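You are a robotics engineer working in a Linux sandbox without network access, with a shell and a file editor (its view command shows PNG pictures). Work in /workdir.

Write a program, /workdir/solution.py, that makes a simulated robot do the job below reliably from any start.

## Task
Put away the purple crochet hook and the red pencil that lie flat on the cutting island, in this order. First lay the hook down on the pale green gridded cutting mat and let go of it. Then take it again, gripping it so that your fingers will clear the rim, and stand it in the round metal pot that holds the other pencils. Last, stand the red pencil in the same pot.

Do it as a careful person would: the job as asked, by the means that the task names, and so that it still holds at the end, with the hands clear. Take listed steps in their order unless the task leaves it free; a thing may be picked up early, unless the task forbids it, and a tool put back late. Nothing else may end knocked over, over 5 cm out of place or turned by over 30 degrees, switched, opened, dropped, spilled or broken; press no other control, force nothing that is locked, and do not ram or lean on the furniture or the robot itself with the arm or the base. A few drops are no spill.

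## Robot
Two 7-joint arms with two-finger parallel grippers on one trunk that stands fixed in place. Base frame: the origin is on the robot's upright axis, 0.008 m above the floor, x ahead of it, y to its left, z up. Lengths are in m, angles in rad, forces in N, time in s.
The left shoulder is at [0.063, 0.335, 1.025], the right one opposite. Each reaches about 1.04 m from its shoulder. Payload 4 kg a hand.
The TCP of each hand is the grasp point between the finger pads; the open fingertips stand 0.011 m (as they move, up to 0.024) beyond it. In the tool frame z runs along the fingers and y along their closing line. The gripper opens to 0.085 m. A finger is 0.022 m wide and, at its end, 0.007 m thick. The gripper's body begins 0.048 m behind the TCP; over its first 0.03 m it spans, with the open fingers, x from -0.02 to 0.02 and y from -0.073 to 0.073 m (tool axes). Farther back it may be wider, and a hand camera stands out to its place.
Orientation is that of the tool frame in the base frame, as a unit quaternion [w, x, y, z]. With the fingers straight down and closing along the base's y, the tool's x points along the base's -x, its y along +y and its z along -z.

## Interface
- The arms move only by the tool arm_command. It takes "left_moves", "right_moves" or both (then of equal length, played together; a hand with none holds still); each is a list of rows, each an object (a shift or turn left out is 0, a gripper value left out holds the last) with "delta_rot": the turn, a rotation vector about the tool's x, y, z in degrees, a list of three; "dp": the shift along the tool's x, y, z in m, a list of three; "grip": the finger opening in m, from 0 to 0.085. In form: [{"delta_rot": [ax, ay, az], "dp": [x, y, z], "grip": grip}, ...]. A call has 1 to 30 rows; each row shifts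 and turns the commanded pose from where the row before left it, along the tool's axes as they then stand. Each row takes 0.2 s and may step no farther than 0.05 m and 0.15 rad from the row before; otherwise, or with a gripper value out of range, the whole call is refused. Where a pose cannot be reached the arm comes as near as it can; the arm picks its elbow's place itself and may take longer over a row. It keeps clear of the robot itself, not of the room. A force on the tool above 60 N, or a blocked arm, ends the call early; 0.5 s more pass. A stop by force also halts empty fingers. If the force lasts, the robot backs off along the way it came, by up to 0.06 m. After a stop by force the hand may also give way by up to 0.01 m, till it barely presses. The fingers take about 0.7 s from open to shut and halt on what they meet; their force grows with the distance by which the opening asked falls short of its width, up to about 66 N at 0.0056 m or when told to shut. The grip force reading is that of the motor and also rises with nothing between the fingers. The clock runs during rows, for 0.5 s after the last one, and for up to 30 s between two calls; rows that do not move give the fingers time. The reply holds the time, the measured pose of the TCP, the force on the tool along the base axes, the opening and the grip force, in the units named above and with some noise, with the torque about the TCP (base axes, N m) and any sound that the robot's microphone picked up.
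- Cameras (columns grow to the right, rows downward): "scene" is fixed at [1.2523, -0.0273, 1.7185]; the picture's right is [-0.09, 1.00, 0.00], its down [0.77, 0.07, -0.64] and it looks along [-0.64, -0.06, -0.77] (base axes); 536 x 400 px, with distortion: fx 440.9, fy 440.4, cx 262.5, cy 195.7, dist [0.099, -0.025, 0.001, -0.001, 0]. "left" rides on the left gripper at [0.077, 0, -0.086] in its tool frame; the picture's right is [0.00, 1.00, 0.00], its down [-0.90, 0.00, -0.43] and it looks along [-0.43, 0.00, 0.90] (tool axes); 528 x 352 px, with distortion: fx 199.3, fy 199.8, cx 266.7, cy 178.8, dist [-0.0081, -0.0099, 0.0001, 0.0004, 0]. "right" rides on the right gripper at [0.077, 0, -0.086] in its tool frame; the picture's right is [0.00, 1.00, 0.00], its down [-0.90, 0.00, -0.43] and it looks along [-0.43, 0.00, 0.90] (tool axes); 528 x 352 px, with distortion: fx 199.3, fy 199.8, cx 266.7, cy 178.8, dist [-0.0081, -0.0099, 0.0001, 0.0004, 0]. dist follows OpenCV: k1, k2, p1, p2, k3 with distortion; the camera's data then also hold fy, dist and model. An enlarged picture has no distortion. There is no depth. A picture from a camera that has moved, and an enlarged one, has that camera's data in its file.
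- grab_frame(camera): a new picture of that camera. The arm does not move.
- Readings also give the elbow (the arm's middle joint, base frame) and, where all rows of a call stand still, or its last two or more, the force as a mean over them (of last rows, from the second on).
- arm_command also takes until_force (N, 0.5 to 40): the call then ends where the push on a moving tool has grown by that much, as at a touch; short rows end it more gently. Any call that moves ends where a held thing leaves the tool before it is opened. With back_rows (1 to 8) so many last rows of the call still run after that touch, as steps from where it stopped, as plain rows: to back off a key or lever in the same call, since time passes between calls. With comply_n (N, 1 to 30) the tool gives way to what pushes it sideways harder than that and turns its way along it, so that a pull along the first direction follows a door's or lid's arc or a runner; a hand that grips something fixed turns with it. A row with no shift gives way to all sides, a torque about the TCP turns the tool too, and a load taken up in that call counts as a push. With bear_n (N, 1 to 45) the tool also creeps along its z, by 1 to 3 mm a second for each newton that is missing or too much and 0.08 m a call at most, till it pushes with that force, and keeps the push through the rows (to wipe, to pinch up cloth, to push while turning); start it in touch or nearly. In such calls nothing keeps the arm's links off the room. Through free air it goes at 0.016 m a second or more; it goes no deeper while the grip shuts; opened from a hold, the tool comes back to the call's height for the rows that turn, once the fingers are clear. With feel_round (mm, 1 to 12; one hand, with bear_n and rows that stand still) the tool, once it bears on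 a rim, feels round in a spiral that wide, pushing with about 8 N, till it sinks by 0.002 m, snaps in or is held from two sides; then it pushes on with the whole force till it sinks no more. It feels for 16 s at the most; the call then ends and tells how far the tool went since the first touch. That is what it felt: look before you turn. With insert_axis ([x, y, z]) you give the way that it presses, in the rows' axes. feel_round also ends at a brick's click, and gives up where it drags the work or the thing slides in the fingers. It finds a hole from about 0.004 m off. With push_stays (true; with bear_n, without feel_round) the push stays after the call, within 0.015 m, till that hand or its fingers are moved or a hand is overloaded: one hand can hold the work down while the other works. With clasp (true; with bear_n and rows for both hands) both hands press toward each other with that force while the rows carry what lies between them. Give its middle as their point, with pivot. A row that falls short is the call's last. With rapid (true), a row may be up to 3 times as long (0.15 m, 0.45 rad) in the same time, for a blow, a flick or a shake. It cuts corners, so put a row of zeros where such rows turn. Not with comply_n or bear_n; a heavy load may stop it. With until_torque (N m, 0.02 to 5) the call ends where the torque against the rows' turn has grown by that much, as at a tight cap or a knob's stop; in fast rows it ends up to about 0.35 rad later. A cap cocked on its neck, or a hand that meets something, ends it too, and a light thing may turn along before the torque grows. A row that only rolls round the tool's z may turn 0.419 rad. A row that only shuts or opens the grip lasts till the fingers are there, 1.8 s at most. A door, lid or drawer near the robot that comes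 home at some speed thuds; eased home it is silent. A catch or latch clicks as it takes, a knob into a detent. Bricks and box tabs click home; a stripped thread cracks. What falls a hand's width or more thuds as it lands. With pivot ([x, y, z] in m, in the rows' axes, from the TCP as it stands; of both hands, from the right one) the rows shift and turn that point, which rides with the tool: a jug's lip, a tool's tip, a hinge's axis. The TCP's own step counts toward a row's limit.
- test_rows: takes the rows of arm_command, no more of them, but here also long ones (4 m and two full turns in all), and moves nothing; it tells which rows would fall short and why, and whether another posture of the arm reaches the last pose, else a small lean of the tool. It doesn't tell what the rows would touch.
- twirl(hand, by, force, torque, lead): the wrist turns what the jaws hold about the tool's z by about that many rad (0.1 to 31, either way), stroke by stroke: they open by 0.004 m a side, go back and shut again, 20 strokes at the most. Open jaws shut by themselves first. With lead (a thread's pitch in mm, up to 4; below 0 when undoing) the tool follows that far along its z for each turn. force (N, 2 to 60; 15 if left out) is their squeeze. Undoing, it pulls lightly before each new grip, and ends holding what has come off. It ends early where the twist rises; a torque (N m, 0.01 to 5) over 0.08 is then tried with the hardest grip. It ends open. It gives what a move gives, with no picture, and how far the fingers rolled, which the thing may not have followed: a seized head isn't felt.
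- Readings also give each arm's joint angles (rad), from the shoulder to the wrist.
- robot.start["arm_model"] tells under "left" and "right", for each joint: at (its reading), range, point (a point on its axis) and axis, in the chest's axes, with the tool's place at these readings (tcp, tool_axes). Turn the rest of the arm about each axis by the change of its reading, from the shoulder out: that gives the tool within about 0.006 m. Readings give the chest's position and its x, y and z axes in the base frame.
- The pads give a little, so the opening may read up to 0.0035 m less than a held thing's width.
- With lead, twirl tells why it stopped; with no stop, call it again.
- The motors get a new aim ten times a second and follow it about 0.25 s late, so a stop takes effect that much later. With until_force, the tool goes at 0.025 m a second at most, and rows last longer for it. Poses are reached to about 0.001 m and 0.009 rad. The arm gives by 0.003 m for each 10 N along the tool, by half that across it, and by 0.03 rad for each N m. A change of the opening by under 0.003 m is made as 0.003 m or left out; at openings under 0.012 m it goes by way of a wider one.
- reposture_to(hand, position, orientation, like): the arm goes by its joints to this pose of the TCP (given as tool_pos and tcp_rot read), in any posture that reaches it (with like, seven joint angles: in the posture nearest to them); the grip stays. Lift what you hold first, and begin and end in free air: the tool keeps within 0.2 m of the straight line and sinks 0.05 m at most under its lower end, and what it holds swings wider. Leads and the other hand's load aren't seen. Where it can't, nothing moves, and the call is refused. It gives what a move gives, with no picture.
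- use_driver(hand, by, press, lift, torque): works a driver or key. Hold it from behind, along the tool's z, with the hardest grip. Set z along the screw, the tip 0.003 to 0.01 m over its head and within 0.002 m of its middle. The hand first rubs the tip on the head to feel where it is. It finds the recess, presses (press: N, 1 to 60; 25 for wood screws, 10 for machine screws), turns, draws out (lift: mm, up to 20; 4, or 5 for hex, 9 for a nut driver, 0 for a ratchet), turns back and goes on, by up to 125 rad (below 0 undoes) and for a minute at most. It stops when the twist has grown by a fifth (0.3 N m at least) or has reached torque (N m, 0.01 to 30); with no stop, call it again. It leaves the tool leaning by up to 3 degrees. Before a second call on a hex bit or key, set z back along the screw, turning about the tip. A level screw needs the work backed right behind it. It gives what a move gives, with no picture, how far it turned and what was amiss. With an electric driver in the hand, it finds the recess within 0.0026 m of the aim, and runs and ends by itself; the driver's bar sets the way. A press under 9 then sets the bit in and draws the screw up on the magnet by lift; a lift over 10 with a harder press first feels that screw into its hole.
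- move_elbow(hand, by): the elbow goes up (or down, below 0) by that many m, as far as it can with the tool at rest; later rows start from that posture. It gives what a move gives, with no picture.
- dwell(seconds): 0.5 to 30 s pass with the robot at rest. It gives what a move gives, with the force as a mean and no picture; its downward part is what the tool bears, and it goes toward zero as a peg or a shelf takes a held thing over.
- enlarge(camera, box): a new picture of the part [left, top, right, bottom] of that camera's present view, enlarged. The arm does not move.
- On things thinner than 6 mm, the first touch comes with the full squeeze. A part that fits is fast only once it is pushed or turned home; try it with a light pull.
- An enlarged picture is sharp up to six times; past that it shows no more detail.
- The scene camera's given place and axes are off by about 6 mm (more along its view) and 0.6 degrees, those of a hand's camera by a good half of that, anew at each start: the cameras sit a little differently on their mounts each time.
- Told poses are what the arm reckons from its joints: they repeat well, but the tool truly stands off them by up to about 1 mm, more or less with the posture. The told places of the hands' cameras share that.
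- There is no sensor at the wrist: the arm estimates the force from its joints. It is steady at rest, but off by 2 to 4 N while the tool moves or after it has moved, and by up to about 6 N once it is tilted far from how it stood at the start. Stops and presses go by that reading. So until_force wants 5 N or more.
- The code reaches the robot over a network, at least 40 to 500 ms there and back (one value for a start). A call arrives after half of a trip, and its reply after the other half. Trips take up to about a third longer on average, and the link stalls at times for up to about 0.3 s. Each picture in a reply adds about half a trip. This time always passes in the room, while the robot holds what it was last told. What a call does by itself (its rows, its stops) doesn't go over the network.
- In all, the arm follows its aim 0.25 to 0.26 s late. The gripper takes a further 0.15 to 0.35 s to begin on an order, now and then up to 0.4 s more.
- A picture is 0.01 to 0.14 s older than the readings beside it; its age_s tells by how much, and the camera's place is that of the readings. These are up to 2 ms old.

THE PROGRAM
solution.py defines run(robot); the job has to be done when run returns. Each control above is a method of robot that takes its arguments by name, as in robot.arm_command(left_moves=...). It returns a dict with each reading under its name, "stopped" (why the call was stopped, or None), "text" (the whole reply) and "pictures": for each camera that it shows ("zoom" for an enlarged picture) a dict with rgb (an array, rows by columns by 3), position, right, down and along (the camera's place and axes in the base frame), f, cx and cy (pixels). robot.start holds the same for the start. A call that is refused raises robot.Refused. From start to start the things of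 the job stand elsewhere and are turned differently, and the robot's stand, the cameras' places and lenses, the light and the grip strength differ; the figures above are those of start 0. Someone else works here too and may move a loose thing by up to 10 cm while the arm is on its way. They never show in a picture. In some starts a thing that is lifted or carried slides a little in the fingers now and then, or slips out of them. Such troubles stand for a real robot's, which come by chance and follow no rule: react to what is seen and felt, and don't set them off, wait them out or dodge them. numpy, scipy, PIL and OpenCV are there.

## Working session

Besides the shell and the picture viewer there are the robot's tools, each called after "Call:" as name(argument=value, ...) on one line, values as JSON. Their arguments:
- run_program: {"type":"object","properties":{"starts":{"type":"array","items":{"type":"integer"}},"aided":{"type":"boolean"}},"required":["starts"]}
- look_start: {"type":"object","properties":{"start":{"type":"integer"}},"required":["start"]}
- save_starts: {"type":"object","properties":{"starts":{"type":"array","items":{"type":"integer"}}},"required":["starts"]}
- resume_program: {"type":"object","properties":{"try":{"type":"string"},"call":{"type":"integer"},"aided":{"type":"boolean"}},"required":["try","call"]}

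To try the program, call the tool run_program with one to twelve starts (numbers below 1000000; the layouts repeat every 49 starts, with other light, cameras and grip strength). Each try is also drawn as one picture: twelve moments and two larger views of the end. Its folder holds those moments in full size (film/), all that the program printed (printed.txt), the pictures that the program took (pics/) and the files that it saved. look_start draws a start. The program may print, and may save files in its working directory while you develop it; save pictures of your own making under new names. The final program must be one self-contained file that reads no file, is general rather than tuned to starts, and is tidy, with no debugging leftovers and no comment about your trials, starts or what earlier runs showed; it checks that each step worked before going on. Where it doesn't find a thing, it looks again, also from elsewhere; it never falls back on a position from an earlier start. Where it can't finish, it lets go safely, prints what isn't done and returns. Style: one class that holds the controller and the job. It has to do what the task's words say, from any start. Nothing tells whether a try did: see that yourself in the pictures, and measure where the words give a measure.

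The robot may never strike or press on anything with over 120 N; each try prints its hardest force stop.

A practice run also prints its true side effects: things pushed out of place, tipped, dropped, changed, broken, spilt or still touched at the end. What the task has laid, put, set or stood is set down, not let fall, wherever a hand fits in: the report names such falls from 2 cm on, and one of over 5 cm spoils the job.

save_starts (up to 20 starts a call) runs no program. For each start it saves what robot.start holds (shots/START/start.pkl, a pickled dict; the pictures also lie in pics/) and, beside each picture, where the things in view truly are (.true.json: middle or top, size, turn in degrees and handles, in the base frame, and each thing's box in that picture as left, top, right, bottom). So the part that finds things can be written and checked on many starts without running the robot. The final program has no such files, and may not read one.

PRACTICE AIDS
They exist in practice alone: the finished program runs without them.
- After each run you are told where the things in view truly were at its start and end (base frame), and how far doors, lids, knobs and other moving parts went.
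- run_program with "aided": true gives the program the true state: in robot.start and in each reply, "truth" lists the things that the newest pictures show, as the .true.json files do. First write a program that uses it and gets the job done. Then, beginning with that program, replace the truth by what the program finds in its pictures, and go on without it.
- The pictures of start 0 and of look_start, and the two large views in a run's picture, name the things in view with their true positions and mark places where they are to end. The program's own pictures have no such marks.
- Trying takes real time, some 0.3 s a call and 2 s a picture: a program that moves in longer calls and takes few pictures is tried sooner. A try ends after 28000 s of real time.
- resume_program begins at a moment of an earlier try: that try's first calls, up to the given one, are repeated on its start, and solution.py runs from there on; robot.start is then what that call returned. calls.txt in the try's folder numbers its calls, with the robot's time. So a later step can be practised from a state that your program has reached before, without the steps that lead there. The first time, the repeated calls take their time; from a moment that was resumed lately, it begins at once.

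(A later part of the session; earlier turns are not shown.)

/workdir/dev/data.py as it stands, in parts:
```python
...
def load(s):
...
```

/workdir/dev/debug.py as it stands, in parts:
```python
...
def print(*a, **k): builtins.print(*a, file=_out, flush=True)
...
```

```bash
cd /workdir && cut -c1-210 runs/021_start71/dbg.txt | grep -v "MOVED fabric" | sed -n 1,200p | tail -75
```

```text
[97 169] find_rod hook [ 0.8189  0.3118  0.9327 -2.2768  0.    ] [4.   4.   0.99 0.22] err al 0.2 ac 1.0 z -0.3 an 0.5
[97 169] choose_grasp hook right reach 0.135 turn 180 pitch 40 roll 0 [0.  4.2]
[105 185] confirm hook [ 0.8166  0.3131  0.9327 -2.2791  0.    ] [0.99 0.35] err al 0.7 ac -1.8 z -0.3 an 0.4
[107 190] touch True [ 0.725  0.205  0.952  0.864  0.702 -0.   ] F[-1.4, 1.5, 1.5]
[107 190] feel_top [ 0.3 -0.2  0.2  0.1]
[115 203] find_pot [ 0.703  -0.22    0.9241] [0.44 0.17] [-2.  -5.   0.1]
[116 203] measure_hold hook True [-0.23  0.9   0.49] true swing 0.9
[116 203] check_hold hook w0.0061 centre err al -0.4 ac -1.0 y -0.1
[118 213] touch True [ 0.703 -0.235  1.073  1.91  -0.644  0.038] F[-1.5, -0.8, 2.0] dz 2.2
[122 218] find_pot [ 0.703  -0.22    0.9241] [0.44 0.17] [-2.  -5.   0.1]
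[127 234] untangle reposture [-0.082, -0.185, 0.237, 1.344, -0.232, 1.124, 0.333]
[137 242] find_pot [ 0.703  -0.215   0.9241] [0.55 0.33] [-2.   0.   0.1]
[137 242] find_standing hook 1.00
[137 242] find_pencils 6
   FINAL hook [  5. -23.  17.] span 0.146 78
[137 242] choose_grasp pencil right reach 0.014 turn 180 pitch 30 roll -8 [114.1  33.7]
[141 252] confirm pencil [ 0.8441 -0.1617  0.9281 -2.3954  0.    ] [0.63 0.08] err al 1.2 ac -1.1 z 0.1 an -0.2
[143 257] touch True [ 0.834 -0.176  0.953  0.745  0.529 -0.141] F[-0.5, 1.3, 1.7]
[143 257] feel_top [ 0.3 -0.2  0.2  0.1  0.3]
[145 259] !! /pick: the grip missed the pencil (np.float64(0.6275862068965518), np.float32(0.08389616))
the grip missed the pencil
[146 261] MOVED red [0.787, -0.216, 0.928] -46.0 -> [0.79, -0.22, 0.928] -46.0 90 /recover
[158 273] find_rod pencil [ 0.8496 -0.1621  0.9282 -2.383   0.    ] [3.   3.   0.98 0.48] err al -3.1 ac -1.0 z 0.2 an -0.5
[158 273] choose_grasp pencil right reach 0.014 turn 180 pitch 30 roll -8 [64.7 31.5]
[162 283] confirm pencil [ 0.8471 -0.1638  0.9282 -2.3863  0.    ] [0.62 0.08] err al -0.1 ac -1.8 z 0.2 an -0.7
[164 288] touch True [ 0.838 -0.177  0.953  0.758  0.525 -0.138] F[-1.1, 1.2, 0.7]
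[164 288] feel_top [ 0.3 -0.2  0.2  0.1  0.3  0.4]
[166 290] !! /pick: the grip missed the pencil (np.float64(0.6172413793103448), np.float32(0.078521386))
the grip missed the pencil
[180 308] find_rod pencil [ 0.8482 -0.1607  0.9282 -2.366   0.    ] [3.   3.   0.97 0.49] err al -2.3 ac -0.8 z 0.2 an -0.6
[180 308] choose_grasp pencil right reach 0.014 turn 180 pitch 30 roll -8 [78.1 36.9]
[184 317] confirm pencil [ 0.8458 -0.1626  0.9282 -2.3689  0.    ] [0.62 0.08] err al 0.7 ac -1.5 z 0.2 an -0.7
[186 321] touch True [ 0.836 -0.176  0.953  0.773  0.522 -0.145] F[-1.0, 0.3, 0.4]
[186 321] feel_top [ 0.3 -0.2  0.2  0.1  0.3  0.4  0.2]
[189 324] !! /pick: the grip missed the pencil (np.float64(0.6241379310344828), np.float32(0.07637275))
the grip missed the pencil
[190 326] MOVED red [0.79, -0.219, 0.928] -45.0 -> [0.793, -0.222, 0.928] 135.0 90 /recover
[203 342] find_rod pencil [ 0.851  -0.1634  0.9282 -2.364   0.    ] [4.   4.   0.98 1.02] err al 2.5 ac 1.0 z 0.2 an 179.6
[203 342] choose_grasp pencil right reach 0.014 turn 180 pitch 30 roll -8 [66.3 30.1]
[207 350] confirm pencil [ 0.8484 -0.165   0.9282 -2.3667  0.    ] [0.63 0.08] err al -0.5 ac 2.0 z 0.2 an 179.4
[210 355] touch True [ 0.84  -0.179  0.953  0.768  0.518 -0.139] F[-1.5, 1.1, 0.4]
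[210 355] feel_top [ 0.3 -0.2  0.2  0.1  0.3  0.4  0.2  0.3]
[212 357] !! /pick: the grip missed the pencil (np.float64(0.6344827586206897), np.float32(0.07522356))
the grip missed the pencil
[225 373] find_rod pencil [ 0.8528 -0.164   0.9282 -2.3457  0.    ] [4.   4.   0.98 1.08] err al 3.3 ac 0.7 z 0.2 an 179.6
[225 373] choose_grasp pencil right reach 0.014 turn 180 pitch 30 roll -8 [73.2 32.9]
[229 382] confirm pencil [ 0.8501 -0.1662  0.9282 -2.3458  0.    ] [0.59 0.08] err al -0.2 ac 1.1 z 0.2 an 179.6
[231 387] touch True [ 0.841 -0.181  0.953  0.796  0.521 -0.14 ] F[-1.5, 0.8, 1.1]
[231 387] feel_top [ 0.3 -0.2  0.2  0.1  0.3  0.4  0.2  0.3  0.3]
[237 396] check_hold pencil w0.0080 centre err al -1.5 ac -2.6 y 1.8
[239 400] touch True [ 0.859 -0.117  0.954 -0.191  0.522 -0.005] F[-1.6, -1.0, 1.2]
[243 404] confirm pencil [ 0.8749 -0.1198  0.9283  2.9626  0.    ] [0.66 0.09] err al -1.0 ac 1.3 z 0.3 an 179.7
[243 404] choose_grasp pencil left reach 0.040 turn 180 pitch 50 roll 0 [ 0.  19.1]
[250 422] confirm pencil [ 0.8764 -0.1227  0.9283  2.9663  0.    ] [0.76 0.1 ] err al 1.0 ac -1.6 z 0.3 an 180.0
[252 427] touch True [ 0.825 -0.114  0.948 -0.177  0.882  0.   ] F[-4.1, -0.5, 5.5]
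[252 427] feel_top [ 0.3 -0.2  0.2  0.1  0.3  0.4  0.2  0.3  0.3  0.2]
[259 438] check_hold pencil w0.0080 centre err al 1.4 ac 1.1 y -0.5
[261 442] touch True [0.825 0.271 0.952 0.775 0.869 0.007] F[-2.2, 0.0, 0.7]
[266 447] confirm pencil [ 0.8624  0.3052  0.9312 -2.357   0.    ] [0.74 0.11] err al 0.4 ac -0.8 z 0.2 an 180.0
[266 447] choose_grasp pencil right reach 0.141 turn 180 pitch 40 roll 0 [ 0.3 10.4]
[272 462] confirm pencil [ 0.8625  0.3073  0.9312 -2.3634  0.    ] [0.99 0.16] err al 1.9 ac 1.1 z 0.2 an 179.6
[274 467] touch True [ 0.757  0.203  0.953  0.783  0.705 -0.001] F[-1.1, 0.5, 1.1]
[274 467] feel_top [ 0.3 -0.2  0.2  0.1  0.3  0.4  0.2  0.3  0.3  0.2  0.8]
[282 484] find_pot [ 0.703  -0.22    0.9243] [0.44 0.18] [-2.  -5.   0.3]
[283 484] measure_hold pencil True [-0.    1.01  0.48] true swing -0.8
[283 484] check_hold pencil w0.0088 centre err al 2.1 ac 0.8 y -0.3
[286 496] touch True [ 0.712 -0.213  1.076 -2.445 -0.731  0.023] F[-1.0, 0.3, 2.9] dz -1.9
[291 502] find_pot [ 0.703  -0.22    0.9243] [0.44 0.17] [-2.  -5.   0.3]
[303 519] find_pot [ 0.703  -0.215   0.9243] [0.52 0.32] [-2.   0.   0.3]
[303 519] find_standing hook 1.00
[303 519] find_standing pencil 0.89
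[303 519] find_pencils 7
   FINAL hook [  5. -24.  17.] span 0.146 79
   FINAL pencil [24. 15. 21.] span 0.154 21
END 524.1 306 standing {'pencil', 'hook'} cpu 71.424696355
```

```bash
cd /workdir && cat src/d_plan.py
```

```text
    # ------------------------------------------------------------------ planning

    def map_gaps(self, without=None):
        """Set the field of distances from what lies on the island, leaving one rod out."""
        relief = self.relief.copy()
        for name, place in self.lying.items():
            line = along_rod(place, np.arange(0, RODS[name].length, 0.001))[:, None]
            strip = line + np.arange(-0.024, 0.025, 0.002)[:, None] * way(place[3] + np.pi / 2)
            if name != without:
                np.maximum.at(relief, self.cells(strip[:, 11:14]), strip[:, 11:14, 2] - self.top + 0.005)
            elif line[..., 2].min() > self.top + 0.02:
                np.minimum.at(relief, self.cells(strip), strip[..., 2] - self.top - 0.014)
        heights = np.arange(0, 0.2, CELL)[:, None, None]
        self.field = (ndimage.distance_transform_edt(heights >= relief) * CELL).astype(np.float32)

    def gaps(self, points, entering):
        """The distances of points from the pot, from what stands in it and from other things.
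        The room among the pencils counts as free only for a hand that is entering."""
        height = points[..., 2] - self.top
        level = np.clip(np.rint(height / CELL), 0, len(self.field) - 1).astype(int)
        gaps = self.field[(level, *self.cells(points))] + np.maximum(height - level * CELL, 0)
        if self.pot is not None:
            out = norm(points[..., :2] - self.pot[:2]) - POT_RADIUS
            if entering:
                gaps = np.minimum(gaps, np.hypot(out, np.maximum(height - POT_HEIGHT, 0)) - RIM_MARGIN)
            else:
                gaps = np.minimum(gaps, np.maximum(out, height - PENCIL_TOPS))
            near = (out < 0.13) & (height < PENCIL_TOPS + 0.12)
            stems = self.stems.query(points[near], distance_upper_bound=0.13)[0] - 0.0045
            gaps[near] = np.minimum(gaps[near], stems)
        return gaps

    @staticmethod
    def spheres(opening, grasp=None):
        """The spheres that fill out a hand and the rod in it."""
        if grasp is None:
            return hand_spheres(opening)
        (butt, axis), rod = rod_in_hand(grasp), RODS[grasp.name]
        along = np.linspace(0.004, rod.length - 0.002, 20)
        radii = np.where(along < rod.body, rod.width, rod.neck) / 2
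        return np.vstack([hand_spheres(opening), np.c_[butt + along[:, None] * axis, radii]])

    def cost(self, hand, poses, spheres, room=0.012, floor=-1.0, entering=False):
        """How bad poses are for nearing the arm's limits, or for leaving less than room
        between the arm and other things or a level floor that high over the top."""
        axes, span = tool_axes(poses[..., 3:]), self.span(hand, poses)
        length = norm(span)
        unit = span / length[..., None]
        along = np.minimum((length ** 2 + UPPER_ARM ** 2 - FOREARM ** 2) / (2 * length), UPPER_ARM)[..., None]
        left = np.sqrt(UPPER_ARM ** 2 - along ** 2) * way(bearing(span) + np.pi / 2)
        forearms = ((along * unit - span)[..., None, :] + np.cos(ELBOW_SWIVELS) * np.cross(unit, left)[..., None, :]
                    + HANDS[hand] * np.sin(ELBOW_SWIVELS) * left[..., None, :])
        bend = np.arccos(np.clip(-dot(forearms[..., 0, :], axes[..., 2]) / norm(forearms[..., 0, :]), -1, 1))
        twist = np.abs(wrap(poses[..., 3] - bearing(span)))
        costs = (excess(length, 0.69, 0.02) + excess(length, LONGEST_SPAN, 0.0004) + excess(-length, -0.38, 0.03)
                 + excess(bend, 1.75, 0.07) + excess(twist, 2.35, 0.12) + (twist / np.pi) ** 2
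                 + excess(-norm(span[..., :2]), -0.25, 0.03))
        for side, pose in self.missed:
            apart = norm(poses[..., :3] - pose[:3]) + 0.15 * norm(wrap(poses[..., 3:] - pose[3:]))
            costs = costs + (side == hand) * excess(-apart, -0.08, 0.02)
        fit, shares = costs < WORST_COST, np.array([0.25, 0.5, 0.75, 1.0])
        centres = [poses[fit][:, None, :3] + spheres[:, :3] @ axes[fit].transpose(0, 2, 1)]
        centres += [self.shoulders[hand] + span[fit][:, None] + share * forearms[fit] for share in shares]
        centres = np.concatenate(centres, 1)
        radii = np.r_[spheres[:, 3], np.repeat(0.05 + 0.015 * shares, len(ELBOW_SWIVELS))]
        gap = (np.minimum(self.gaps(centres, entering), centres[..., 2] - self.top - floor) - radii).min(1, initial=1)
        costs[fit] += excess(-gap, -room, room / 3) + excess(-gap, 0, 0.001)
        return costs

    def plan_route(self, hand, goal, boldness):
        """The poses of a smooth route to a goal that keeps well clear of things, and keeps a held
        rod over the open top in case it slips."""
        ends = np.array([self.pose(hand), self.unwound(hand, goal)])
        held = self.held if self.held and self.held.hand == hand else None
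        spheres = self.spheres(self.opening(hand), held)
        t = (1 - np.cos(np.linspace(0, np.pi, 32)))[:, None] / 2
        blend = np.hstack([(1 - t) ** 3, 3 * t * (1 - t) ** 2, 3 * t ** 2 * (1 - t), t ** 3])
        distance = min(norm(ends[1] - ends[0]), 0.3)
        mean = raised(np.array([[0.8, 0.2], [0.2, 0.8]]) @ ends, distance / 4)
        spread = np.array([0.3, 0.3, 0.3, 1.5, 1.2, 0.5]) * distance * boldness
        for _ in range(7):
            pulls = mean + spread * self.random.normal(size=(120, 2, 6)) * np.sign(np.arange(120))[:, None, None]
            routes = self.within_reach(hand, blend[:, ::3] @ ends + blend[:, 1:3] @ pulls)
            moves = np.diff(routes, axis=1)
            lengths = norm(moves[..., :3]) + 0.1 * norm(moves[..., 3:])
            costs = self.cost(hand, routes[:, 1:], spheres, 0.045, 0.015) + excess(np.abs(routes[:, 1:, 5]), 0, 0.3)
            if held:
                butt, axis = rod_in_hand(held)
                load = routes[:, 1:, :3] + tool_axes(routes[:, 1:, 3:]) @ (butt + 0.07 * axis)
                costs += excess(self.astray[self.cells(load)], 0, 0.02)
            order = np.argsort(dot(lengths, costs + 4))
            mean, spread = pulls[order[:12]].mean(0), 0.7 * pulls[order[:12]].std(0) + 0.3 * spread
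        route = routes[order[0]]
        costs = self.cost(hand, route, spheres)
        if costs.max() > max(costs[0], costs[-1]) + 30:
            self.missed.append((hand, goal))
            raise Trouble(f"the {hand} hand has no clear route")
        return route[1:]

    def plan_entry(self, grasp):
        """The cost and the poses of the best way to stand a rod, butt down, in a gap between the pencils."""
        if grasp.reach < POT_HEIGHT or grasp.pitch < 0.5 or not grasp.turn:
            return np.inf, None
        hand, turns = grasp.hand, np.radians(np.arange(0, 360, 10))
        gap, lean, heading = (a.ravel() for a in np.meshgrid(turns, [0.15, 0.19, 0.23, 0.27], turns))
        floor = np.r_[self.pot[:2], self.top + POT_FLOOR]
        upright = tool_axes(np.c_[heading, np.tile([grasp.pitch - np.pi / 2, 0], (len(heading), 1))])
        homeward, spheres = bearing(self.shoulders[hand] - floor), self.spheres(thickness(grasp) + PLAY * 0.7)
        butt = rod_in_hand(grasp)[0]

        def poses(which, slant, out):
            axes = tipping(homeward, slant * out) @ tipping(gap[which], lean[which] * (1 - out)) @ upright[which]
            foot = floor + 0.008 * (1 - out) * way(gap[which]) + out * (PENCIL_TOPS + 0.02) * UP
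            return tool_pose(foot - axes @ butt, axes)

        def rate(stances):
            rod = np.linspace(butt, grasp.point, 10) @ tool_axes(stances[..., 3:]).swapaxes(-1, -2)
            crowding = excess(-self.stems.query(stances[..., None, :3] + rod)[0].min(-1), -0.018, 0.004)
            return self.cost(hand, stances, spheres, entering=True) + crowding

        resting = floor + 0.045 * way(gap) + (POT_HEIGHT + 0.01) * UP
        costs = excess(-self.stems.query(resting)[0], -0.03, 0.007) + excess(-lean, -0.27, 0.1)
        if self.held:
            costs += 0.5 * np.abs(self.unwound(hand, poses(slice(None), 0, 1))[:, 3] - self.pose(hand)[3])
        best = np.argsort(costs + rate(poses(slice(None), 0, 0)))[:60]
        paths = np.stack([np.stack([poses(best, slant, out) for out in np.linspace(1, 0, 15) ** 1.5], 1)
                          for slant in (0, 0.2, 0.4)])
        along = rate(paths)
        costs = costs[best] + along.max(-1) + along.mean(-1)
        return costs.min(), paths[np.unravel_index(np.argmin(costs), costs.shape)]

    @staticmethod
    def grasps(name):
        """The ways to grip a rod that lies flat, with the fingertips just off the ground, in which
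        the hand doesn't hide the rod from its camera on the way down."""
        rod, found = RODS[name], []
        pitches = np.radians([-25, -12, 0, 10, 20, 30, 40, 50, 60])
        for hand, reach, turn, pitch in product(HANDS, rod.reaches, (0, np.pi), pitches):
            ahead, up = np.array([np.cos(pitch), 0, np.sin(pitch)]), np.array([np.sin(pitch), 0, -np.cos(pitch)])
            corner = np.array([-HALF_FINGER * np.clip(pitch / 0.3, -1, 1), 0, FINGERTIP])
            low = HALF_FINGER * abs(np.sin(pitch)) + FINGERTIP * np.cos(pitch) + PAD_LIFT
            point = (corner @ ahead) * ahead + (rod.height / 2 - low) * up
            sight = point + np.cos(turn) * (rod.body / 2 - reach) * ahead - HOVER * up - CAMERA
            if np.arctan2(-sight[0], sight[2]) < 0.96:
                found.append(Grasp(hand, name, point, reach, turn, pitch))
        return found

    @staticmethod
    def poses_at(grasp, places, rolls):
        """The poses in which a grasp has its rod at places, each a butt, a heading and a slope."""
        pitch = grasp.pitch + places[..., 4] * np.cos(grasp.turn)
        angles = np.stack(np.broadcast_arrays(places[..., 3] + grasp.turn, pitch, rolls), -1)
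        return np.concatenate([places[..., :3] - tool_axes(angles) @ rod_in_hand(grasp)[0], angles], -1)

    def rate_places(self, grasp, places, laying):
        """The costs of taking a rod from places, or of laying it there, and the best roll for each."""
        rolls = np.radians([0, -10, 10, -20, 20] if laying else [0, -4, 4, -8, 8])
        poses = self.poses_at(grasp, places[:, None], rolls)
        spheres = self.spheres(thickness(grasp) + PLAY, grasp if laying else None)
        costs = self.cost(grasp.hand, poses, spheres) + excess(np.abs(rolls), 0, 0.15 if laying else 0.04)
        costs += excess(norm(self.span(grasp.hand, raised(poses, HOVER))), LONGEST_SPAN, 0.005)
        costs += excess(np.abs(poses[..., 4] - 0.3), 0.76, 0.02)
        return costs.min(1), rolls[costs.argmin(1)]

    def find_spots(self, name):
        """Places where a rod can lie flat and clear of things, and the cost of each."""
        rod = RODS[name]
        room = sum(ndimage.distance_transform_edt(area) for area in (self.bare, self.free)) * CELL
        centres = MAP_CORNER + CELL * self.random.choice(np.argwhere(room > 0.014), 40000)
        headings = self.random.uniform(-np.pi, np.pi, len(centres))
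        ahead = way(headings)[:, :2]
        lines = centres[:, None] + np.linspace(-0.5, 0.5, 21)[:, None] * rod.length * ahead[:, None]
        least = room[self.cells(lines)].min(1)
        order = np.argsort(-least)[:np.sum(least > 0.014)]
        order = order[np.unique(np.rint(np.c_[centres / 0.05, headings / 0.4][order]), axis=0, return_index=True)[1]]
        heights = self.ground(centres[order]) + rod.height / 2
        places = np.c_[(centres - ahead * rod.length / 2)[order], heights, headings[order], 0 * heights]
        return places, excess(-least[order], -0.035, 0.007)

    def choose_grasp(self, name):
        """The grasp and the roll that lead into the pot at the least cost, by way of the mat where
        that is asked. Also sets the outlook: the cost of going on from each spot."""
        self.map_gaps(name)
        self.spots, crowding = self.find_spots(name)
        grasps = self.grasps(name)
        balance = np.array([((grasp.reach - RODS[name].body / 2) / 0.06) ** 2 + STEP_COST for grasp in grasps])
        take, lay = (np.array([self.rate_places(grasp, self.spots, laying)[0] for grasp in grasps])
                     for laying in (False, True))
        take += balance[:, None]
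        holding = np.array([self.plan_entry(grasp)[0] for grasp in grasps])

        def outlook():
            return crowding + (take + holding[:, None]).min(0)

        holding = np.minimum(holding, (lay + outlook()).min(1, initial=np.inf))
        self.outlook = outlook()
        if name in self.awaits_mat:
            on_mat = self.mat[self.cells(self.spots)]
            holding = (lay + self.outlook)[:, on_mat].min(1, initial=np.inf)
            self.outlook = np.where(on_mat, self.outlook, outlook())
        holding = np.minimum(holding, (lay + self.outlook).min(1, initial=np.inf))
        costs, rolls = np.array([self.rate_places(grasp, self.lying[name][None], False) for grasp in grasps])[..., 0].T
        best = np.argmin(costs + balance + holding)
        self.debug = costs[best], holding[best]
        if costs[best] + holding[best] > WORST_COST:
            raise Trouble(f"there is no safe way to take the {name}")
        return grasps[best], rolls[best]
```

```bash
cd /workdir && cut -c1-190 runs/021_start22/dbg.txt | grep -v "MOVED fabric" | sed -n 1,70p
```

```text
[19 18] find_pot [ 0.702  -0.216   0.9251] [0.53 0.31] [-3.  -1.   1.1]
[19 18] find_rod hook [ 0.7974 -0.0493  0.9306 -0.4537  0.    ] [8.   8.   0.99 0.29] err al -2.1 ac -0.2 z 0.6 an 0.0
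[19 18] find_rod pencil [ 0.841  -0.1583  0.9291 -2.3867  0.    ] [3.   3.   0.69 0.09] err al 0.4 ac -5.8 z 1.1 an -0.8
[20 18] find_pot [ 0.7    -0.223   0.9251] [0.55 0.19] [-5.  -8.   1.1]
[33 56] find_pot [ 0.703  -0.216   0.9251] [0.52 0.34] [-2.  -1.   1.1]
[33 56] find_pencils 6
[33 56] choose_grasp hook left reach 0.030 turn 0 pitch 40 roll 0 [ 0.  33.6]
[39 70] MOVED crochet hook [0.865, -0.082, 0.93] -116.0 -> [0.811, -0.102, 0.93] -116.0 0 /pick/travel
[40 71] MOVED crochet hook [0.811, -0.102, 0.93] -116.0 -> [0.777, -0.115, 0.93] -116.0 0 /pick/travel
[41 71] !! /pick/confirm: the hook is not where it was expected None
the hook is not where it was expected
[54 88] find_rod hook [ 0.7118 -0.0836  0.9306 -0.4548  0.    ] [4.   4.   0.99 0.5 ] err al 0.7 ac -0.4 z 0.6 an -0.1
[54 88] choose_grasp hook left reach 0.050 turn 0 pitch 40 roll 0 [ 0.2 33.5]
[61 103] confirm hook [ 0.7121 -0.0831  0.9306 -0.4548  0.    ] [0.99 0.49] err al 0.7 ac 0.2 z 0.6 an -0.1
[63 108] touch True [ 0.751 -0.103  0.95  -0.452  0.704  0.002] F[1.0, 1.3, 2.6]
[63 108] feel_top [0.2]
[70 118] check_hold hook w0.0120 centre err al -1.8 ac -0.8 y 0.5
[72 122] touch True [0.758 0.248 0.954 0.543 0.699 0.002] F[0.8, 2.2, 1.4]
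[76 125] confirm hook [0.7209 0.2263 0.9327 0.5333 0.    ] [0.99 0.31] err al 0.9 ac -0.1 z -0.3 an -0.4
[76 125] choose_grasp hook left reach 0.030 turn 0 pitch 10 roll 0 [ 0.1 25.8]
[79 130] confirm hook [0.7202 0.2256 0.9327 0.5311 0.    ] [0.99 0.29] err al -0.1 ac -0.4 z -0.3 an -0.6
[81 135] touch True [ 0.748  0.242  0.953  0.532  0.174 -0.   ] F[0.0, -0.4, 0.8]
[81 135] feel_top [0.2 0.2]
[87 146] check_hold hook w0.0120 centre err al 0.2 ac 0.5 y -0.3
[89 150] touch True [ 0.788  0.308  0.955 -2.039  0.168 -0.345] F[0.9, 0.2, 2.4]
[95 155] !! /lay/confirm: the hook is not where it was expected (array([ 0.8029,  0.3357,  0.9327, -1.8966,  0.    ]), np.float64(0.6222222222222222), np.float32(0.38141692))
the hook is not where it was expected
[107 168] find_rod hook [ 0.8045  0.3374  0.9327 -1.9023  0.    ] [4.   4.   0.99 0.34] err al -1.3 ac -0.6 z -0.3 an -1.0
[107 168] choose_grasp hook right reach 0.135 turn 180 pitch 50 roll 0 [3.5 6.1]
[113 186] untangle reposture [-0.112, -0.182, 0.222, 1.342, -0.251, 1.129, 0.346]
[118 195] confirm hook [ 0.8041  0.337   0.9327 -1.8946  0.    ] [0.99 0.34] err al -0.8 ac -0.3 z -0.3 an -0.6
[120 199] touch True [ 0.757  0.198  0.958  1.243  0.858 -0.   ] F[0.5, -1.4, 0.7]
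[120 199] feel_top [0.2 0.2 6.8]
[122 202] !! /pick: the grip missed the hook (np.float64(0.9944444444444445), np.float32(0.34064746))
the grip missed the hook
[137 222] find_rod hook [ 0.7911  0.3401  0.9327 -1.746   0.    ] [4.   4.   0.99 0.38] err al -1.1 ac -0.8 z -0.3 an -0.0
[137 222] choose_grasp hook right reach 0.135 turn 180 pitch 50 roll 4 [14.8  6.1]
[144 238] confirm hook [ 0.7913  0.3396  0.9327 -1.7418  0.    ] [0.99 0.37] err al -0.6 ac -0.2 z -0.3 an 0.2
[147 243] touch True [0.763 0.195 0.953 1.401 0.862 0.07 ] F[1.3, -2.8, 0.7]
[147 243] feel_top [0.2 0.2 6.8 1.1]
[157 260] find_pot [ 0.7    -0.223   0.9246] [0.53 0.2 ] [-5.  -8.   0.6]
[158 260] measure_hold hook True [-0.92  1.01  0.47] true swing 0.4
[158 260] check_hold hook w0.0060 centre err al -0.3 ac -0.4 y 0.4
[160 270] touch True [ 0.694 -0.266  1.071 -1.747 -0.848  0.002] F[-0.4, -2.0, 2.2] dz 0.7
[164 276] find_pot [ 0.7    -0.223   0.9246] [0.38 0.18] [-5.  -8.   0.6]
[177 292] find_pot [ 0.703  -0.216   0.9246] [0.51 0.34] [-2.  -1.   0.6]
[177 292] find_standing hook 1.00
[177 292] find_pencils 6
   FINAL hook [ -8. -30.  16.] span 0.144 106
[177 292] choose_grasp pencil right reach 0.014 turn 180 pitch 30 roll -8 [275.3  32.3]
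[181 302] !! /pick/confirm: the pencil is not where it was expected None
the pencil is not where it was expected
[192 314] find_rod pencil [ 0.8459 -0.1614  0.9286 -2.3802  0.    ] [3.   3.   0.98 0.53] err al -1.0 ac 0.4 z 0.6 an -0.4
[192 314] choose_grasp pencil right reach 0.014 turn 180 pitch 30 roll -8 [119.6  31.1]
[196 323] confirm pencil [ 0.8447 -0.1615  0.9286 -2.3829  0.    ] [0.74 0.09] err al -0.0 ac -0.6 z 0.6 an -0.5
[198 328] touch True [ 0.836 -0.175  0.952  0.758  0.53  -0.134] F[-0.9, -2.0, 1.7]
[198 328] feel_top [ 0.2  0.2  6.8  1.1 -0.3]
[203 336] check_hold pencil w0.0080 centre err al -0.1 ac -0.9 y 2.2
[206 340] touch True [ 0.859 -0.119  0.953 -0.172  0.524 -0.001] F[-1.7, -2.0, 2.7]
[210 344] confirm pencil [ 0.8739 -0.1237  0.9282  2.9927  0.    ] [0.76 0.09] err al 1.2 ac -0.0 z 0.2 an -0.5
[210 344] choose_grasp pencil left reach 0.040 turn 180 pitch 50 roll 0 [ 0.  17.5]
[218 363] confirm pencil [ 0.8764 -0.1239  0.9282  2.989   0.    ] [0.7  0.11] err al -1.3 ac -0.4 z 0.2 an -0.7
[221 368] touch True [ 0.825 -0.116  0.948 -0.155  0.876  0.   ] F[0.5, 1.0, 1.6]
[221 368] feel_top [ 0.2  0.2  6.8  1.1 -0.3  0.2]
[226 376] check_hold pencil w0.0088 centre err al 1.4 ac -0.3 y 0.0
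[228 381] touch True [0.82  0.286 0.952 0.532 0.879 0.004] F[0.5, 2.6, 1.1]
[233 386] confirm pencil [ 0.8646  0.3111  0.9312 -2.6065  0.    ] [0.68 0.11] err al -1.4 ac -0.7 z 0.2 an -0.3
[233 386] choose_grasp pencil left reach 0.141 turn 180 pitch 40 roll 0 [0.1 9. ]
[236 390] confirm pencil [ 0.8663  0.3113  0.9312 -2.6085  0.    ] [1.   0.21] err al -2.9 ac -0.1 z 0.2 an -0.5
[239 396] touch True [ 0.739  0.236  0.953  0.529  0.701 -0.005] F[-0.5, 1.0, -0.2]
```

```bash
cd /workdir && python3 - <<'E'
import pickle,numpy as np
start,log,keep=pickle.load(open('runs/021_start22/log.pkl','rb'))
for i in list(range(117,124))+list(range(87,95))+list(range(197,204)):
    n,k,r,tag=log[i-1+0]
    h='right' if i>100 else 'left'
    print(i,n,k,tag,r['clock'],r[h+'_tool_pos'],r[h+'_contact_force'],r[h+'_grip_width'],(r['stopped'] or '')[:150])
    for t in r.get('truth',[]):
        if t['name'] in('crochet hook',) and i<190 or i>190 and t['name']=='pencil pot': print('     ',t['name'],t['centre'],t.get('yaw'),t.get('tilt'))
E
ls runs/021_start22/ runs/021_start22/pics | head -60
```

```text
117 arm_command {} /pick/travel 195.4 [0.7566, 0.1989, 0.9872] [0.6, -3.7, 0.9] 0.0224 
      crochet hook [0.781, 0.267, 0.933] 162.0 0
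runs/021_start22/:
calls.txt
dbg.txt
film
film.png
log.pkl
pics
printed.txt
solution.py

runs/021_start22/pics:
000_left.json
000_left.png
000_right.json
000_right.png
000_scene.json
000_scene.png
004_zoom.json
004_zoom.png
005_zoom.json
005_zoom.png
007_zoom.json
007_zoom.png
008_zoom.json
008_zoom.png
010_zoom.json
010_zoom.png
011_zoom.json
011_zoom.png
014_zoom.json
014_zoom.png
015_zoom.json
015_zoom.png
017_zoom.json
017_zoom.png
018_zoom.json
018_zoom.png
020_zoom.json
020_zoom.png
021_zoom.json
021_zoom.png
022_zoom.json
022_zoom.png
030_zoom.json
030_zoom.png
032_zoom.json
032_zoom.png
034_zoom.json
034_zoom.png
038_zoom.json
038_zoom.png
048_zoom.json
048_zoom.png
057_zoom.json
057_zoom.png
059_zoom.json
059_zoom.png
061_zoom.json
061_zoom.png
063_zoom.jsonTraceback (most recent call last):
  File "<stdin>", line 6, in <module>
KeyError: 'clock'
```

```bash
cd /workdir && python3 - <<'E'
import pickle,numpy as np
start,log,keep=pickle.load(open('runs/021_start22/log.pkl','rb'))
for i in list(range(117,124))+list(range(87,95))+list(range(197,204)):
    n,k,r,tag=log[i-1+0]
    h='right' if i>100 else 'left'
    if 'clock' in r: print(i,n,k,tag,r['clock'],r[h+'_tool_pos'],r[h+'_contact_force'],r[h+'_grip_width'],(r['stopped'] or '')[:150])
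    for t in r.get('truth',[]):
        if t['name'] in('crochet hook',) and i<190 or i>190 and t['name']=='pencil pot': print('     ',t['name'],t['centre'],t.get('yaw'),t.get('tilt'))
print([ (t['name'],t.get('centre',t.get('top')),t['size'],t.get('yaw')) for t in log[118][2]['truth'] if 'centre' in t and np.hypot(t['centre'][0]-.757,t['centre'][1]-.198)<.2 or t['name']=='cutting mat'])
E
ls runs/021_start22/pics | grep png | tr '\n' ' '; grep -n "" runs/021_start22/calls.txt | sed -n 116,124p | cut -c1-200
```

```text
117 arm_command {} /pick/travel 195.4 [0.7566, 0.1989, 0.9872] [0.6, -3.7, 0.9] 0.0224 
      crochet hook [0.781, 0.267, 0.933] 162.0 0
      crochet hook [0.781, 0.267, 0.933] 162.0 0
119 arm_command {} /pick 196.9 [0.7569, 0.1987, 0.9623] [1.1, -3.0, 1.1] 0.0224 
      crochet hook [0.781, 0.267, 0.933] 162.0 0
120 arm_command {'until_force': 6} /pick/touch 199.4 [0.7566, 0.1983, 0.9578] [0.5, -1.4, 0.7] 0.0224 stopped in row 10 (right hand): the force on the tool changed by as much as was asked; the commanded pose now lies on the row's line, as far along as 
      crochet hook [0.781, 0.267, 0.933] 162.0 0
121 arm_command {} /pick 200.2 [0.7568, 0.1983, 0.9586] [0.8, -2.9, 0.2] 0.0224 
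      crochet hook [0.781, 0.267, 0.933] 162.0 0
122 arm_command {} /pick 201.8 [0.7567, 0.1985, 0.9588] [0.8, -3.0, 0.2] 0.0 
      crochet hook [0.781, 0.267, 0.933] 162.0 0
123 arm_command {} /recover 203.0 [0.7567, 0.1985, 0.9589] [0.8, -3.0, 0.4] 0.016 
      crochet hook [0.778, 0.267, 0.933] 171.0 0
87 arm_command {} /lay/travel 145.9 [0.7879, 0.3082, 0.9877] [0.9, 0.1, 0.6] 0.012 
      crochet hook [0.776, 0.268, 0.968] 153.0 20
88 arm_command {} /lay 147.1 [0.7875, 0.3075, 0.9641] [1.1, -0.4, 1.4] 0.012 
      crochet hook [0.776, 0.268, 0.944] 153.0 20
89 arm_command {'until_force': 6} /lay/touch 150.0 [0.7881, 0.3075, 0.9551] [0.9, 0.2, 2.4] 0.012 stopped in row 11 (left hand): the force on the tool changed by as much as was asked; the commanded pose now lies on the row's line, as far along as t
      crochet hook [0.776, 0.268, 0.935] 153.0 20
90 arm_command {} /lay 150.8 [0.788, 0.3065, 0.9581] [0.5, 1.1, -0.5] 0.012 
      crochet hook [0.776, 0.267, 0.938] 153.0 20
91 arm_command {} /lay 151.6 [0.7879, 0.3079, 0.9597] [0.4, 0.8, -1.1] 0.012 
      crochet hook [0.776, 0.268, 0.94] 153.0 20
92 arm_command {} /lay 152.8 [0.7879, 0.3078, 0.9598] [0.4, 0.9, -0.8] 0.028 
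      crochet hook [0.781, 0.267, 0.933] 162.0 0
93 arm_command {} /lay 154.2 [0.7884, 0.3077, 0.9935] [0.4, -0.2, -0.9] 0.028 
      crochet hook [0.781, 0.267, 0.933] 162.0 0
94 arm_command {} /lay 155.1 [0.7883, 0.3077, 0.9955] [0.2, 0.0, -0.9] 0.028 
      crochet hook [0.781, 0.267, 0.933] 162.0 0
197 arm_command {} /pick 324.4 [0.8346, -0.1749, 0.9628] [-0.3, -1.5, 1.0] 0.0244 
      pencil pot [0.705, -0.215, 0.984] -48.0 0
198 arm_command {'until_force': 6} /pick/touch 327.7 [0.8355, -0.1748, 0.9523] [-0.9, -2.0, 1.7] 0.0244 stopped in row 13 (right hand): the force on the tool changed by as much as was asked; the commanded pose now lies on the row's line, as far along as 
      pencil pot [0.705, -0.215, 0.984] -48.0 0
199 arm_command {} /pick 328.6 [0.8354, -0.1746, 0.9524] [-0.7, -1.6, 2.5] 0.0244 
      pencil pot [0.705, -0.215, 0.984] -48.0 0
200 arm_command {} /pick 330.0 [0.8352, -0.1746, 0.953] [0.6, -2.6, 0.7] 0.008 
      pencil pot [0.705, -0.215, 0.984] -48.0 0
201 arm_command {} /pick 331.4 [0.8353, -0.1751, 0.9874] [0.2, -4.1, -0.5] 0.008 
      pencil pot [0.705, -0.215, 0.984] -48.0 0
      pencil pot [0.705, -0.215, 0.984] -48.0 0
203 arm_command {} /lay/travel 335.6 [0.8578, -0.1189, 0.9872] [-1.2, -1.6, -0.2] 0.008 
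      pencil pot [0.703, -0.215, 0.984] -47.0 0
000_left.png 000_right.png 000_scene.png 004_zoom.png 005_zoom.png 007_zoom.png 008_zoom.png 010_zoom.png 011_zoom.png 014_zoom.png 015_zoom.png 017_zoom.png 018_zoom.png 020_zoom.png 021_zoom.png 022_zoom.png 030_zoom.png 032_zoom.png 034_zoom.png 038_zoom.png 048_zoom.png 057_zoom.png 059_zoom.png 061_zoom.png 063_zoom.png 073_zoom.png 091_zoom.png 094_zoom.png 114_zoom.png 120_zoom.png 123_zoom.png 125_zoom.png 127_zoom.png 140_zoom.png 155_zoom.png 157_zoom.png 159_zoom.png 161_zoom.png 170_zoom.png 184_zoom.png 185_zoom.png 192_zoom.png 198_zoom.png 200_zoom.png 203_zoom.png 206_zoom.png 211_zoom.png 216_zoom.png 218_zoom.png 220_zoom.png 222_zoom.png 227_zoom.png 242_zoom.png 251_zoom.png 267_zoom.png 270_zoom.png 282_zoom.png 283_zoom.png 292_zoom.png 301_zoom.png 303_zoom.png 305_zoom.png 307_zoom.png 116:116 194.4 s arm_command
117:117 195.4 s arm_command
118:118 195.6 s enlarge
119:119 196.9 s arm_command
120:120 199.4 s arm_command
121:121 200.2 s arm_command
122:122 201.8 s arm_command
123:123 203.0 s arm_command
124:124 204.4 s arm_commandTraceback (most recent call last):
  File "<stdin>", line 9, in <module>
KeyError: 'size'
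```

```bash
cd /workdir && python3 - <<'E'
import pickle,numpy as np,glob,re
start,log,keep=pickle.load(open('runs/021_start22/log.pkl','rb'))
print(log[119][2]['text'][:900]); print(); print(log[197][2]['stopped'])
# all touches: row vs. travel
for d in sorted(glob.glob('runs/021_*')):
    start,log,keep=pickle.load(open(d+'/log.pkl','rb'))
    o=[]
    prev=start
    for i,(n,k,r,tag) in enumerate(log):
        if 'until_force' in k:
            h=max(('left','right'),key=lambda h:abs(r[h+'_tool_pos'][2]-prev[h+'_tool_pos'][2]))
            m=re.search(r'row (\d+)',r['stopped'] or '')
            o.append('%s:%s/%.1f%s'%(tag[1:3],m and m[1],1000*(prev[h+'_tool_pos'][2]-r[h+'_tool_pos'][2]), '*' if r['stopped'] and 'back' in r['stopped'] else ''))
        if 'clock' in r: prev=r
    print(d,' '.join(o))
E
```

```text
clock: 199.4
left_tool_pos: [0.3217, 0.4196, 1.2601]
left_tcp_rot: [0.002, 0.995, 0.0, 0.103]
left_contact_force: [1.0, 0.0, 0.1]
left_moment: [-0.05, 0.16, -0.02]
left_grip_width: 0.0852
left_grip_force: 0.0
left_joint angles: [-0.016, -0.188, 0.293, 1.344, -0.012, 1.782, 0.304]
left_elbow: [-0.017, 0.3341, 1.438]
right_tool_pos: [0.7566, 0.1983, 0.9578]
right_tcp_rot: [-0.242, 0.739, 0.529, 0.338]
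right_contact_force: [0.5, -1.4, 0.7]
right_moment: [-0.25, 0.02, 0.26]
right_grip_width: 0.0224
right_grip_force: 0.1
right_joint angles: [0.353, 1.169, -0.456, 0.562, -0.25, 0.838, 0.949]
right_elbow: [0.425, -0.2032, 1.1919]
right joints allow a turn about the tool's z of: [4.189, -2.269]
chest position: [-0.0001, 0.0002, 1.0248]
chest axes: [[1.0, 0.0, 0.0], [0.0, 1.0, 0.0], [0.0, 0.0, 1.0]]
stopped in row 10 (right hand): the force on the tool changed by as much as was asked; the command

stopped in row 13 (right hand): the force on the tool changed by as much as was asked; the commanded pose now lies on the row's line, as far along as the tool got
runs/021_start18 pi:10/8.7 la:13/10.7 pi:12/11.4 st:None/21.6 pi:13/12.3 la:13/13.1 pi:12/11.8 st:None/22.7
runs/021_start21 pi:13/13.1 la:10/7.6 pi:None/13.1 st:17/19.6 pi:12/11.8 la:13/11.9 pi:13/12.0 st:None/21.5
runs/021_start22 pi:13/13.4 la:12/12.0 pi:13/12.4 la:11/9.0 pi:10/4.5 pi:11/8.7 st:17/19.3 pi:13/10.5 la:11/11.2 pi:12/11.5 la:14/11.3
runs/021_start29 pi:13/11.7 la:12/10.5 pi:13/11.3 st:17/18.9 pi:13/11.8 la:12/11.2 pi:13/12.3 pi:13/12.1 st:None/20.7
runs/021_start51 pi:12/10.2 la:14/13.2 pi:13/12.3 st:None/19.8 pi:13/12.2 la:12/12.2 pi:12/12.7 st:None/21.9
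runs/021_start56 pi:12/10.8 la:13/10.7 pi:13/12.6 st:12/11.9
runs/021_start68 pi:11/9.8 pi:13/11.3 la:14/13.0 pi:13/12.4 st:None/20.7 pi:11/10.5 st:None/21.2
runs/021_start71 pi:13/13.1 la:13/12.0 pi:13/13.3 la:11/7.4 pi:13/11.3 pi:13/11.8 st:17/17.7 pi:13/9.9 pi:12/8.6 pi:11/9.4 pi:11/9.2 pi:13/8.9
```

```bash
cd /workdir && grep -h measure_hold runs/01[4-9]*/dbg.txt runs/02*/dbg.txt | cut -d' ' -f4- | tr -s ' ' | sed 's/true swing/~/' | sort | awk '{printf "%s | ", $0} NR%3==0{print ""}'; echo; grep -n "measure_hold\|touch\|!!" runs/021_start56/dbg.txt | cut -c1-150; ls runs/021_start56/pics | grep png | tail -4; sed -n '/def likeness/,/^$/p' src/c_see.py
```

```text
hook False [-0.46 0.08 0.44] ~ -0.2 | hook True [-0. 0.94 0.47] ~ 0.1 | hook True [-0. 1.08 0.5 ] ~ -0.1 | 
hook True [-0.23 0.9 0.49] ~ 0.9 | hook True [-0.23 0.92 0.5 ] ~ -0.3 | hook True [-0.23 0.93 0.5 ] ~ -0.4 | 
hook True [-0.46 0.69 0.47] ~ 0.1 | hook True [-0.46 0.74 0.5 ] ~ 0.6 | hook True [-0.46 1.01 0.5 ] ~ 0.3 | 
hook True [-0.69 0.79 0.47] ~ 0.4 | hook True [-0.69 0.97 0.46] ~ -0.2 | hook True [-0.69 1.11 0.48] ~ -0.2 | 
hook True [-0.92 1.01 0.47] ~ 0.4 | hook True [-1.15 1.11 0.46] ~ -0.3 | hook True [-1.38 1.26 0.5 ] ~ -0.5 | 
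hook True [0.23 1.25 0.5 ] ~ -0.4 | hook True [0.46 0.92 0.48] ~ 0.4 | hook True [0.46 1.1 0.46] ~ 0.1 | 
hook True [0.69 1.07 0.42] ~ 0.0 | hook True [0.92 0.43 0.49] ~ -0.6 | hook True [0.92 1.1 0.44] ~ 2.2 | 
hook True [1.15 0.93 0.5 ] ~ 2.2 | hook True [1.15 0.96 0.48] ~ 0.6 | hook True [1.38 1.14 0.44] ~ -0.5 | 
hook True [1.6 1.14 0.47] ~ -0.2 | hook True [1.83 1. 0.48] ~ -0.1 | hook True [1.83 1.07 0.44] ~ -0.2 | 
hook True [2.06 1.05 0.48] ~ 0.2 | hook True [2.98 0.96 0.5 ] ~ 3.0 | hook True [3.21 0.95 0.5 ] ~ 3.5 | 
hook True [3.44 1.26 0.47] ~ 2.8 | hook True [3.67 1.25 0.47] ~ 2.6 | pencil True [-0. 0.55 0.48] ~ 0.2 | 
pencil True [-0. 1.01 0.48] ~ -0.8 | pencil True [-0. 1.01 0.5 ] ~ -0.3 | pencil True [-0. 1.09 0.47] ~ 0.2 | 
pencil True [-0.23 1.02 0.47] ~ -1.0 | pencil True [-0.23 1.07 0.5 ] ~ -0.3 | pencil True [-0.46 1.26 0.48] ~ -1.3 | 
pencil True [-0.69 0.98 0.5 ] ~ -1.6 | pencil True [0.46 0.93 0.45] ~ 0.0 | pencil True [0.46 1.15 0.48] ~ 0.3 | 
pencil True [0.69 1.21 0.5 ] ~ -0.8 | pencil True [0.92 1.02 0.5 ] ~ -0.1 | pencil True [0.92 1.25 0.43] ~ -0.0 | 
pencil True [1.15 1.09 0.44] ~ 2.4 | pencil True [1.38 0.86 0.5 ] ~ -0.4 | pencil True [1.38 0.89 0.46] ~ 0.3 | 
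pencil True [1.38 1.02 0.46] ~ -0.5 | pencil True [1.6 1.03 0.48] ~ 1.2 | pencil True [1.83 1. 0.45] ~ 0.3 | 
pencil True [1.83 1.12 0.49] ~ 0.9 | pencil True [12.15 0.78 0.5 ] ~ 11.6 | pencil True [14.44 0.79 0.49] ~ 14.3 | 
pencil True [16.04 1.09 0.46] ~ 15.8 | pencil True [16.04 1.18 0.46] ~ 16.0 | pencil True [2.06 1.02 0.48] ~ -1.6 | 
pencil True [2.06 1.08 0.42] ~ -1.0 | pencil True [2.06 1.15 0.5 ] ~ 0.5 | pencil True [2.52 1.07 0.49] ~ 1.0 | 
pencil True [2.52 1.2 0.45] ~ 1.4 | pencil True [2.75 0.84 0.49] ~ 0.6 | pencil True [4.58 1.01 0.48] ~ 4.3 | 
pencil True [4.58 1.03 0.48] ~ 3.6 | 
10:[35 73] !! /pick/confirm: the hook is not where it was expected None
15:[51 101] touch True [ 0.683 -0.042  0.965 -1.593  0.698 -0.002] F[-0.7, 1.7, 2.9]
18:[59 117] touch True [ 0.872  0.239  0.971 -0.024  0.698 -0.004] F[-0.8, 1.1, 2.1]
22:[69 134] touch True [ 0.788  0.242  0.968 -0.026  0.696  0.001] F[-1.2, 1.1, 2.0]
25:[79 153] measure_hold hook False [-0.46  0.08  0.44] true swing -0.2
61:    if not self.touch(hand, 0.022):
66:    _traced('touch', lambda s, a, r: '%s %s' % (r, _st(s, a[0])) + (' dz %.1f' % (1000 * (s.pose(a[0])[2] - s.debug[1][-1][2])) if 'stand' in s.rob
078_zoom.png
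083_zoom.png
096_zoom.png
097_zoom.png
    def likeness(name, tint):
        """About 1 for the colour of the rod and 0 for a dull one, given the tint over the ground's."""
        red, blue = tint[..., 0], tint[..., 1]
        if name == "hook":
            return np.minimum(red / 0.37, blue / 0.52) - 2 * np.maximum(red - blue - 0.1, 0)
        return red + np.minimum(blue + 0.15, 0) - 2 * np.maximum(blue - 0.3, 0)
```

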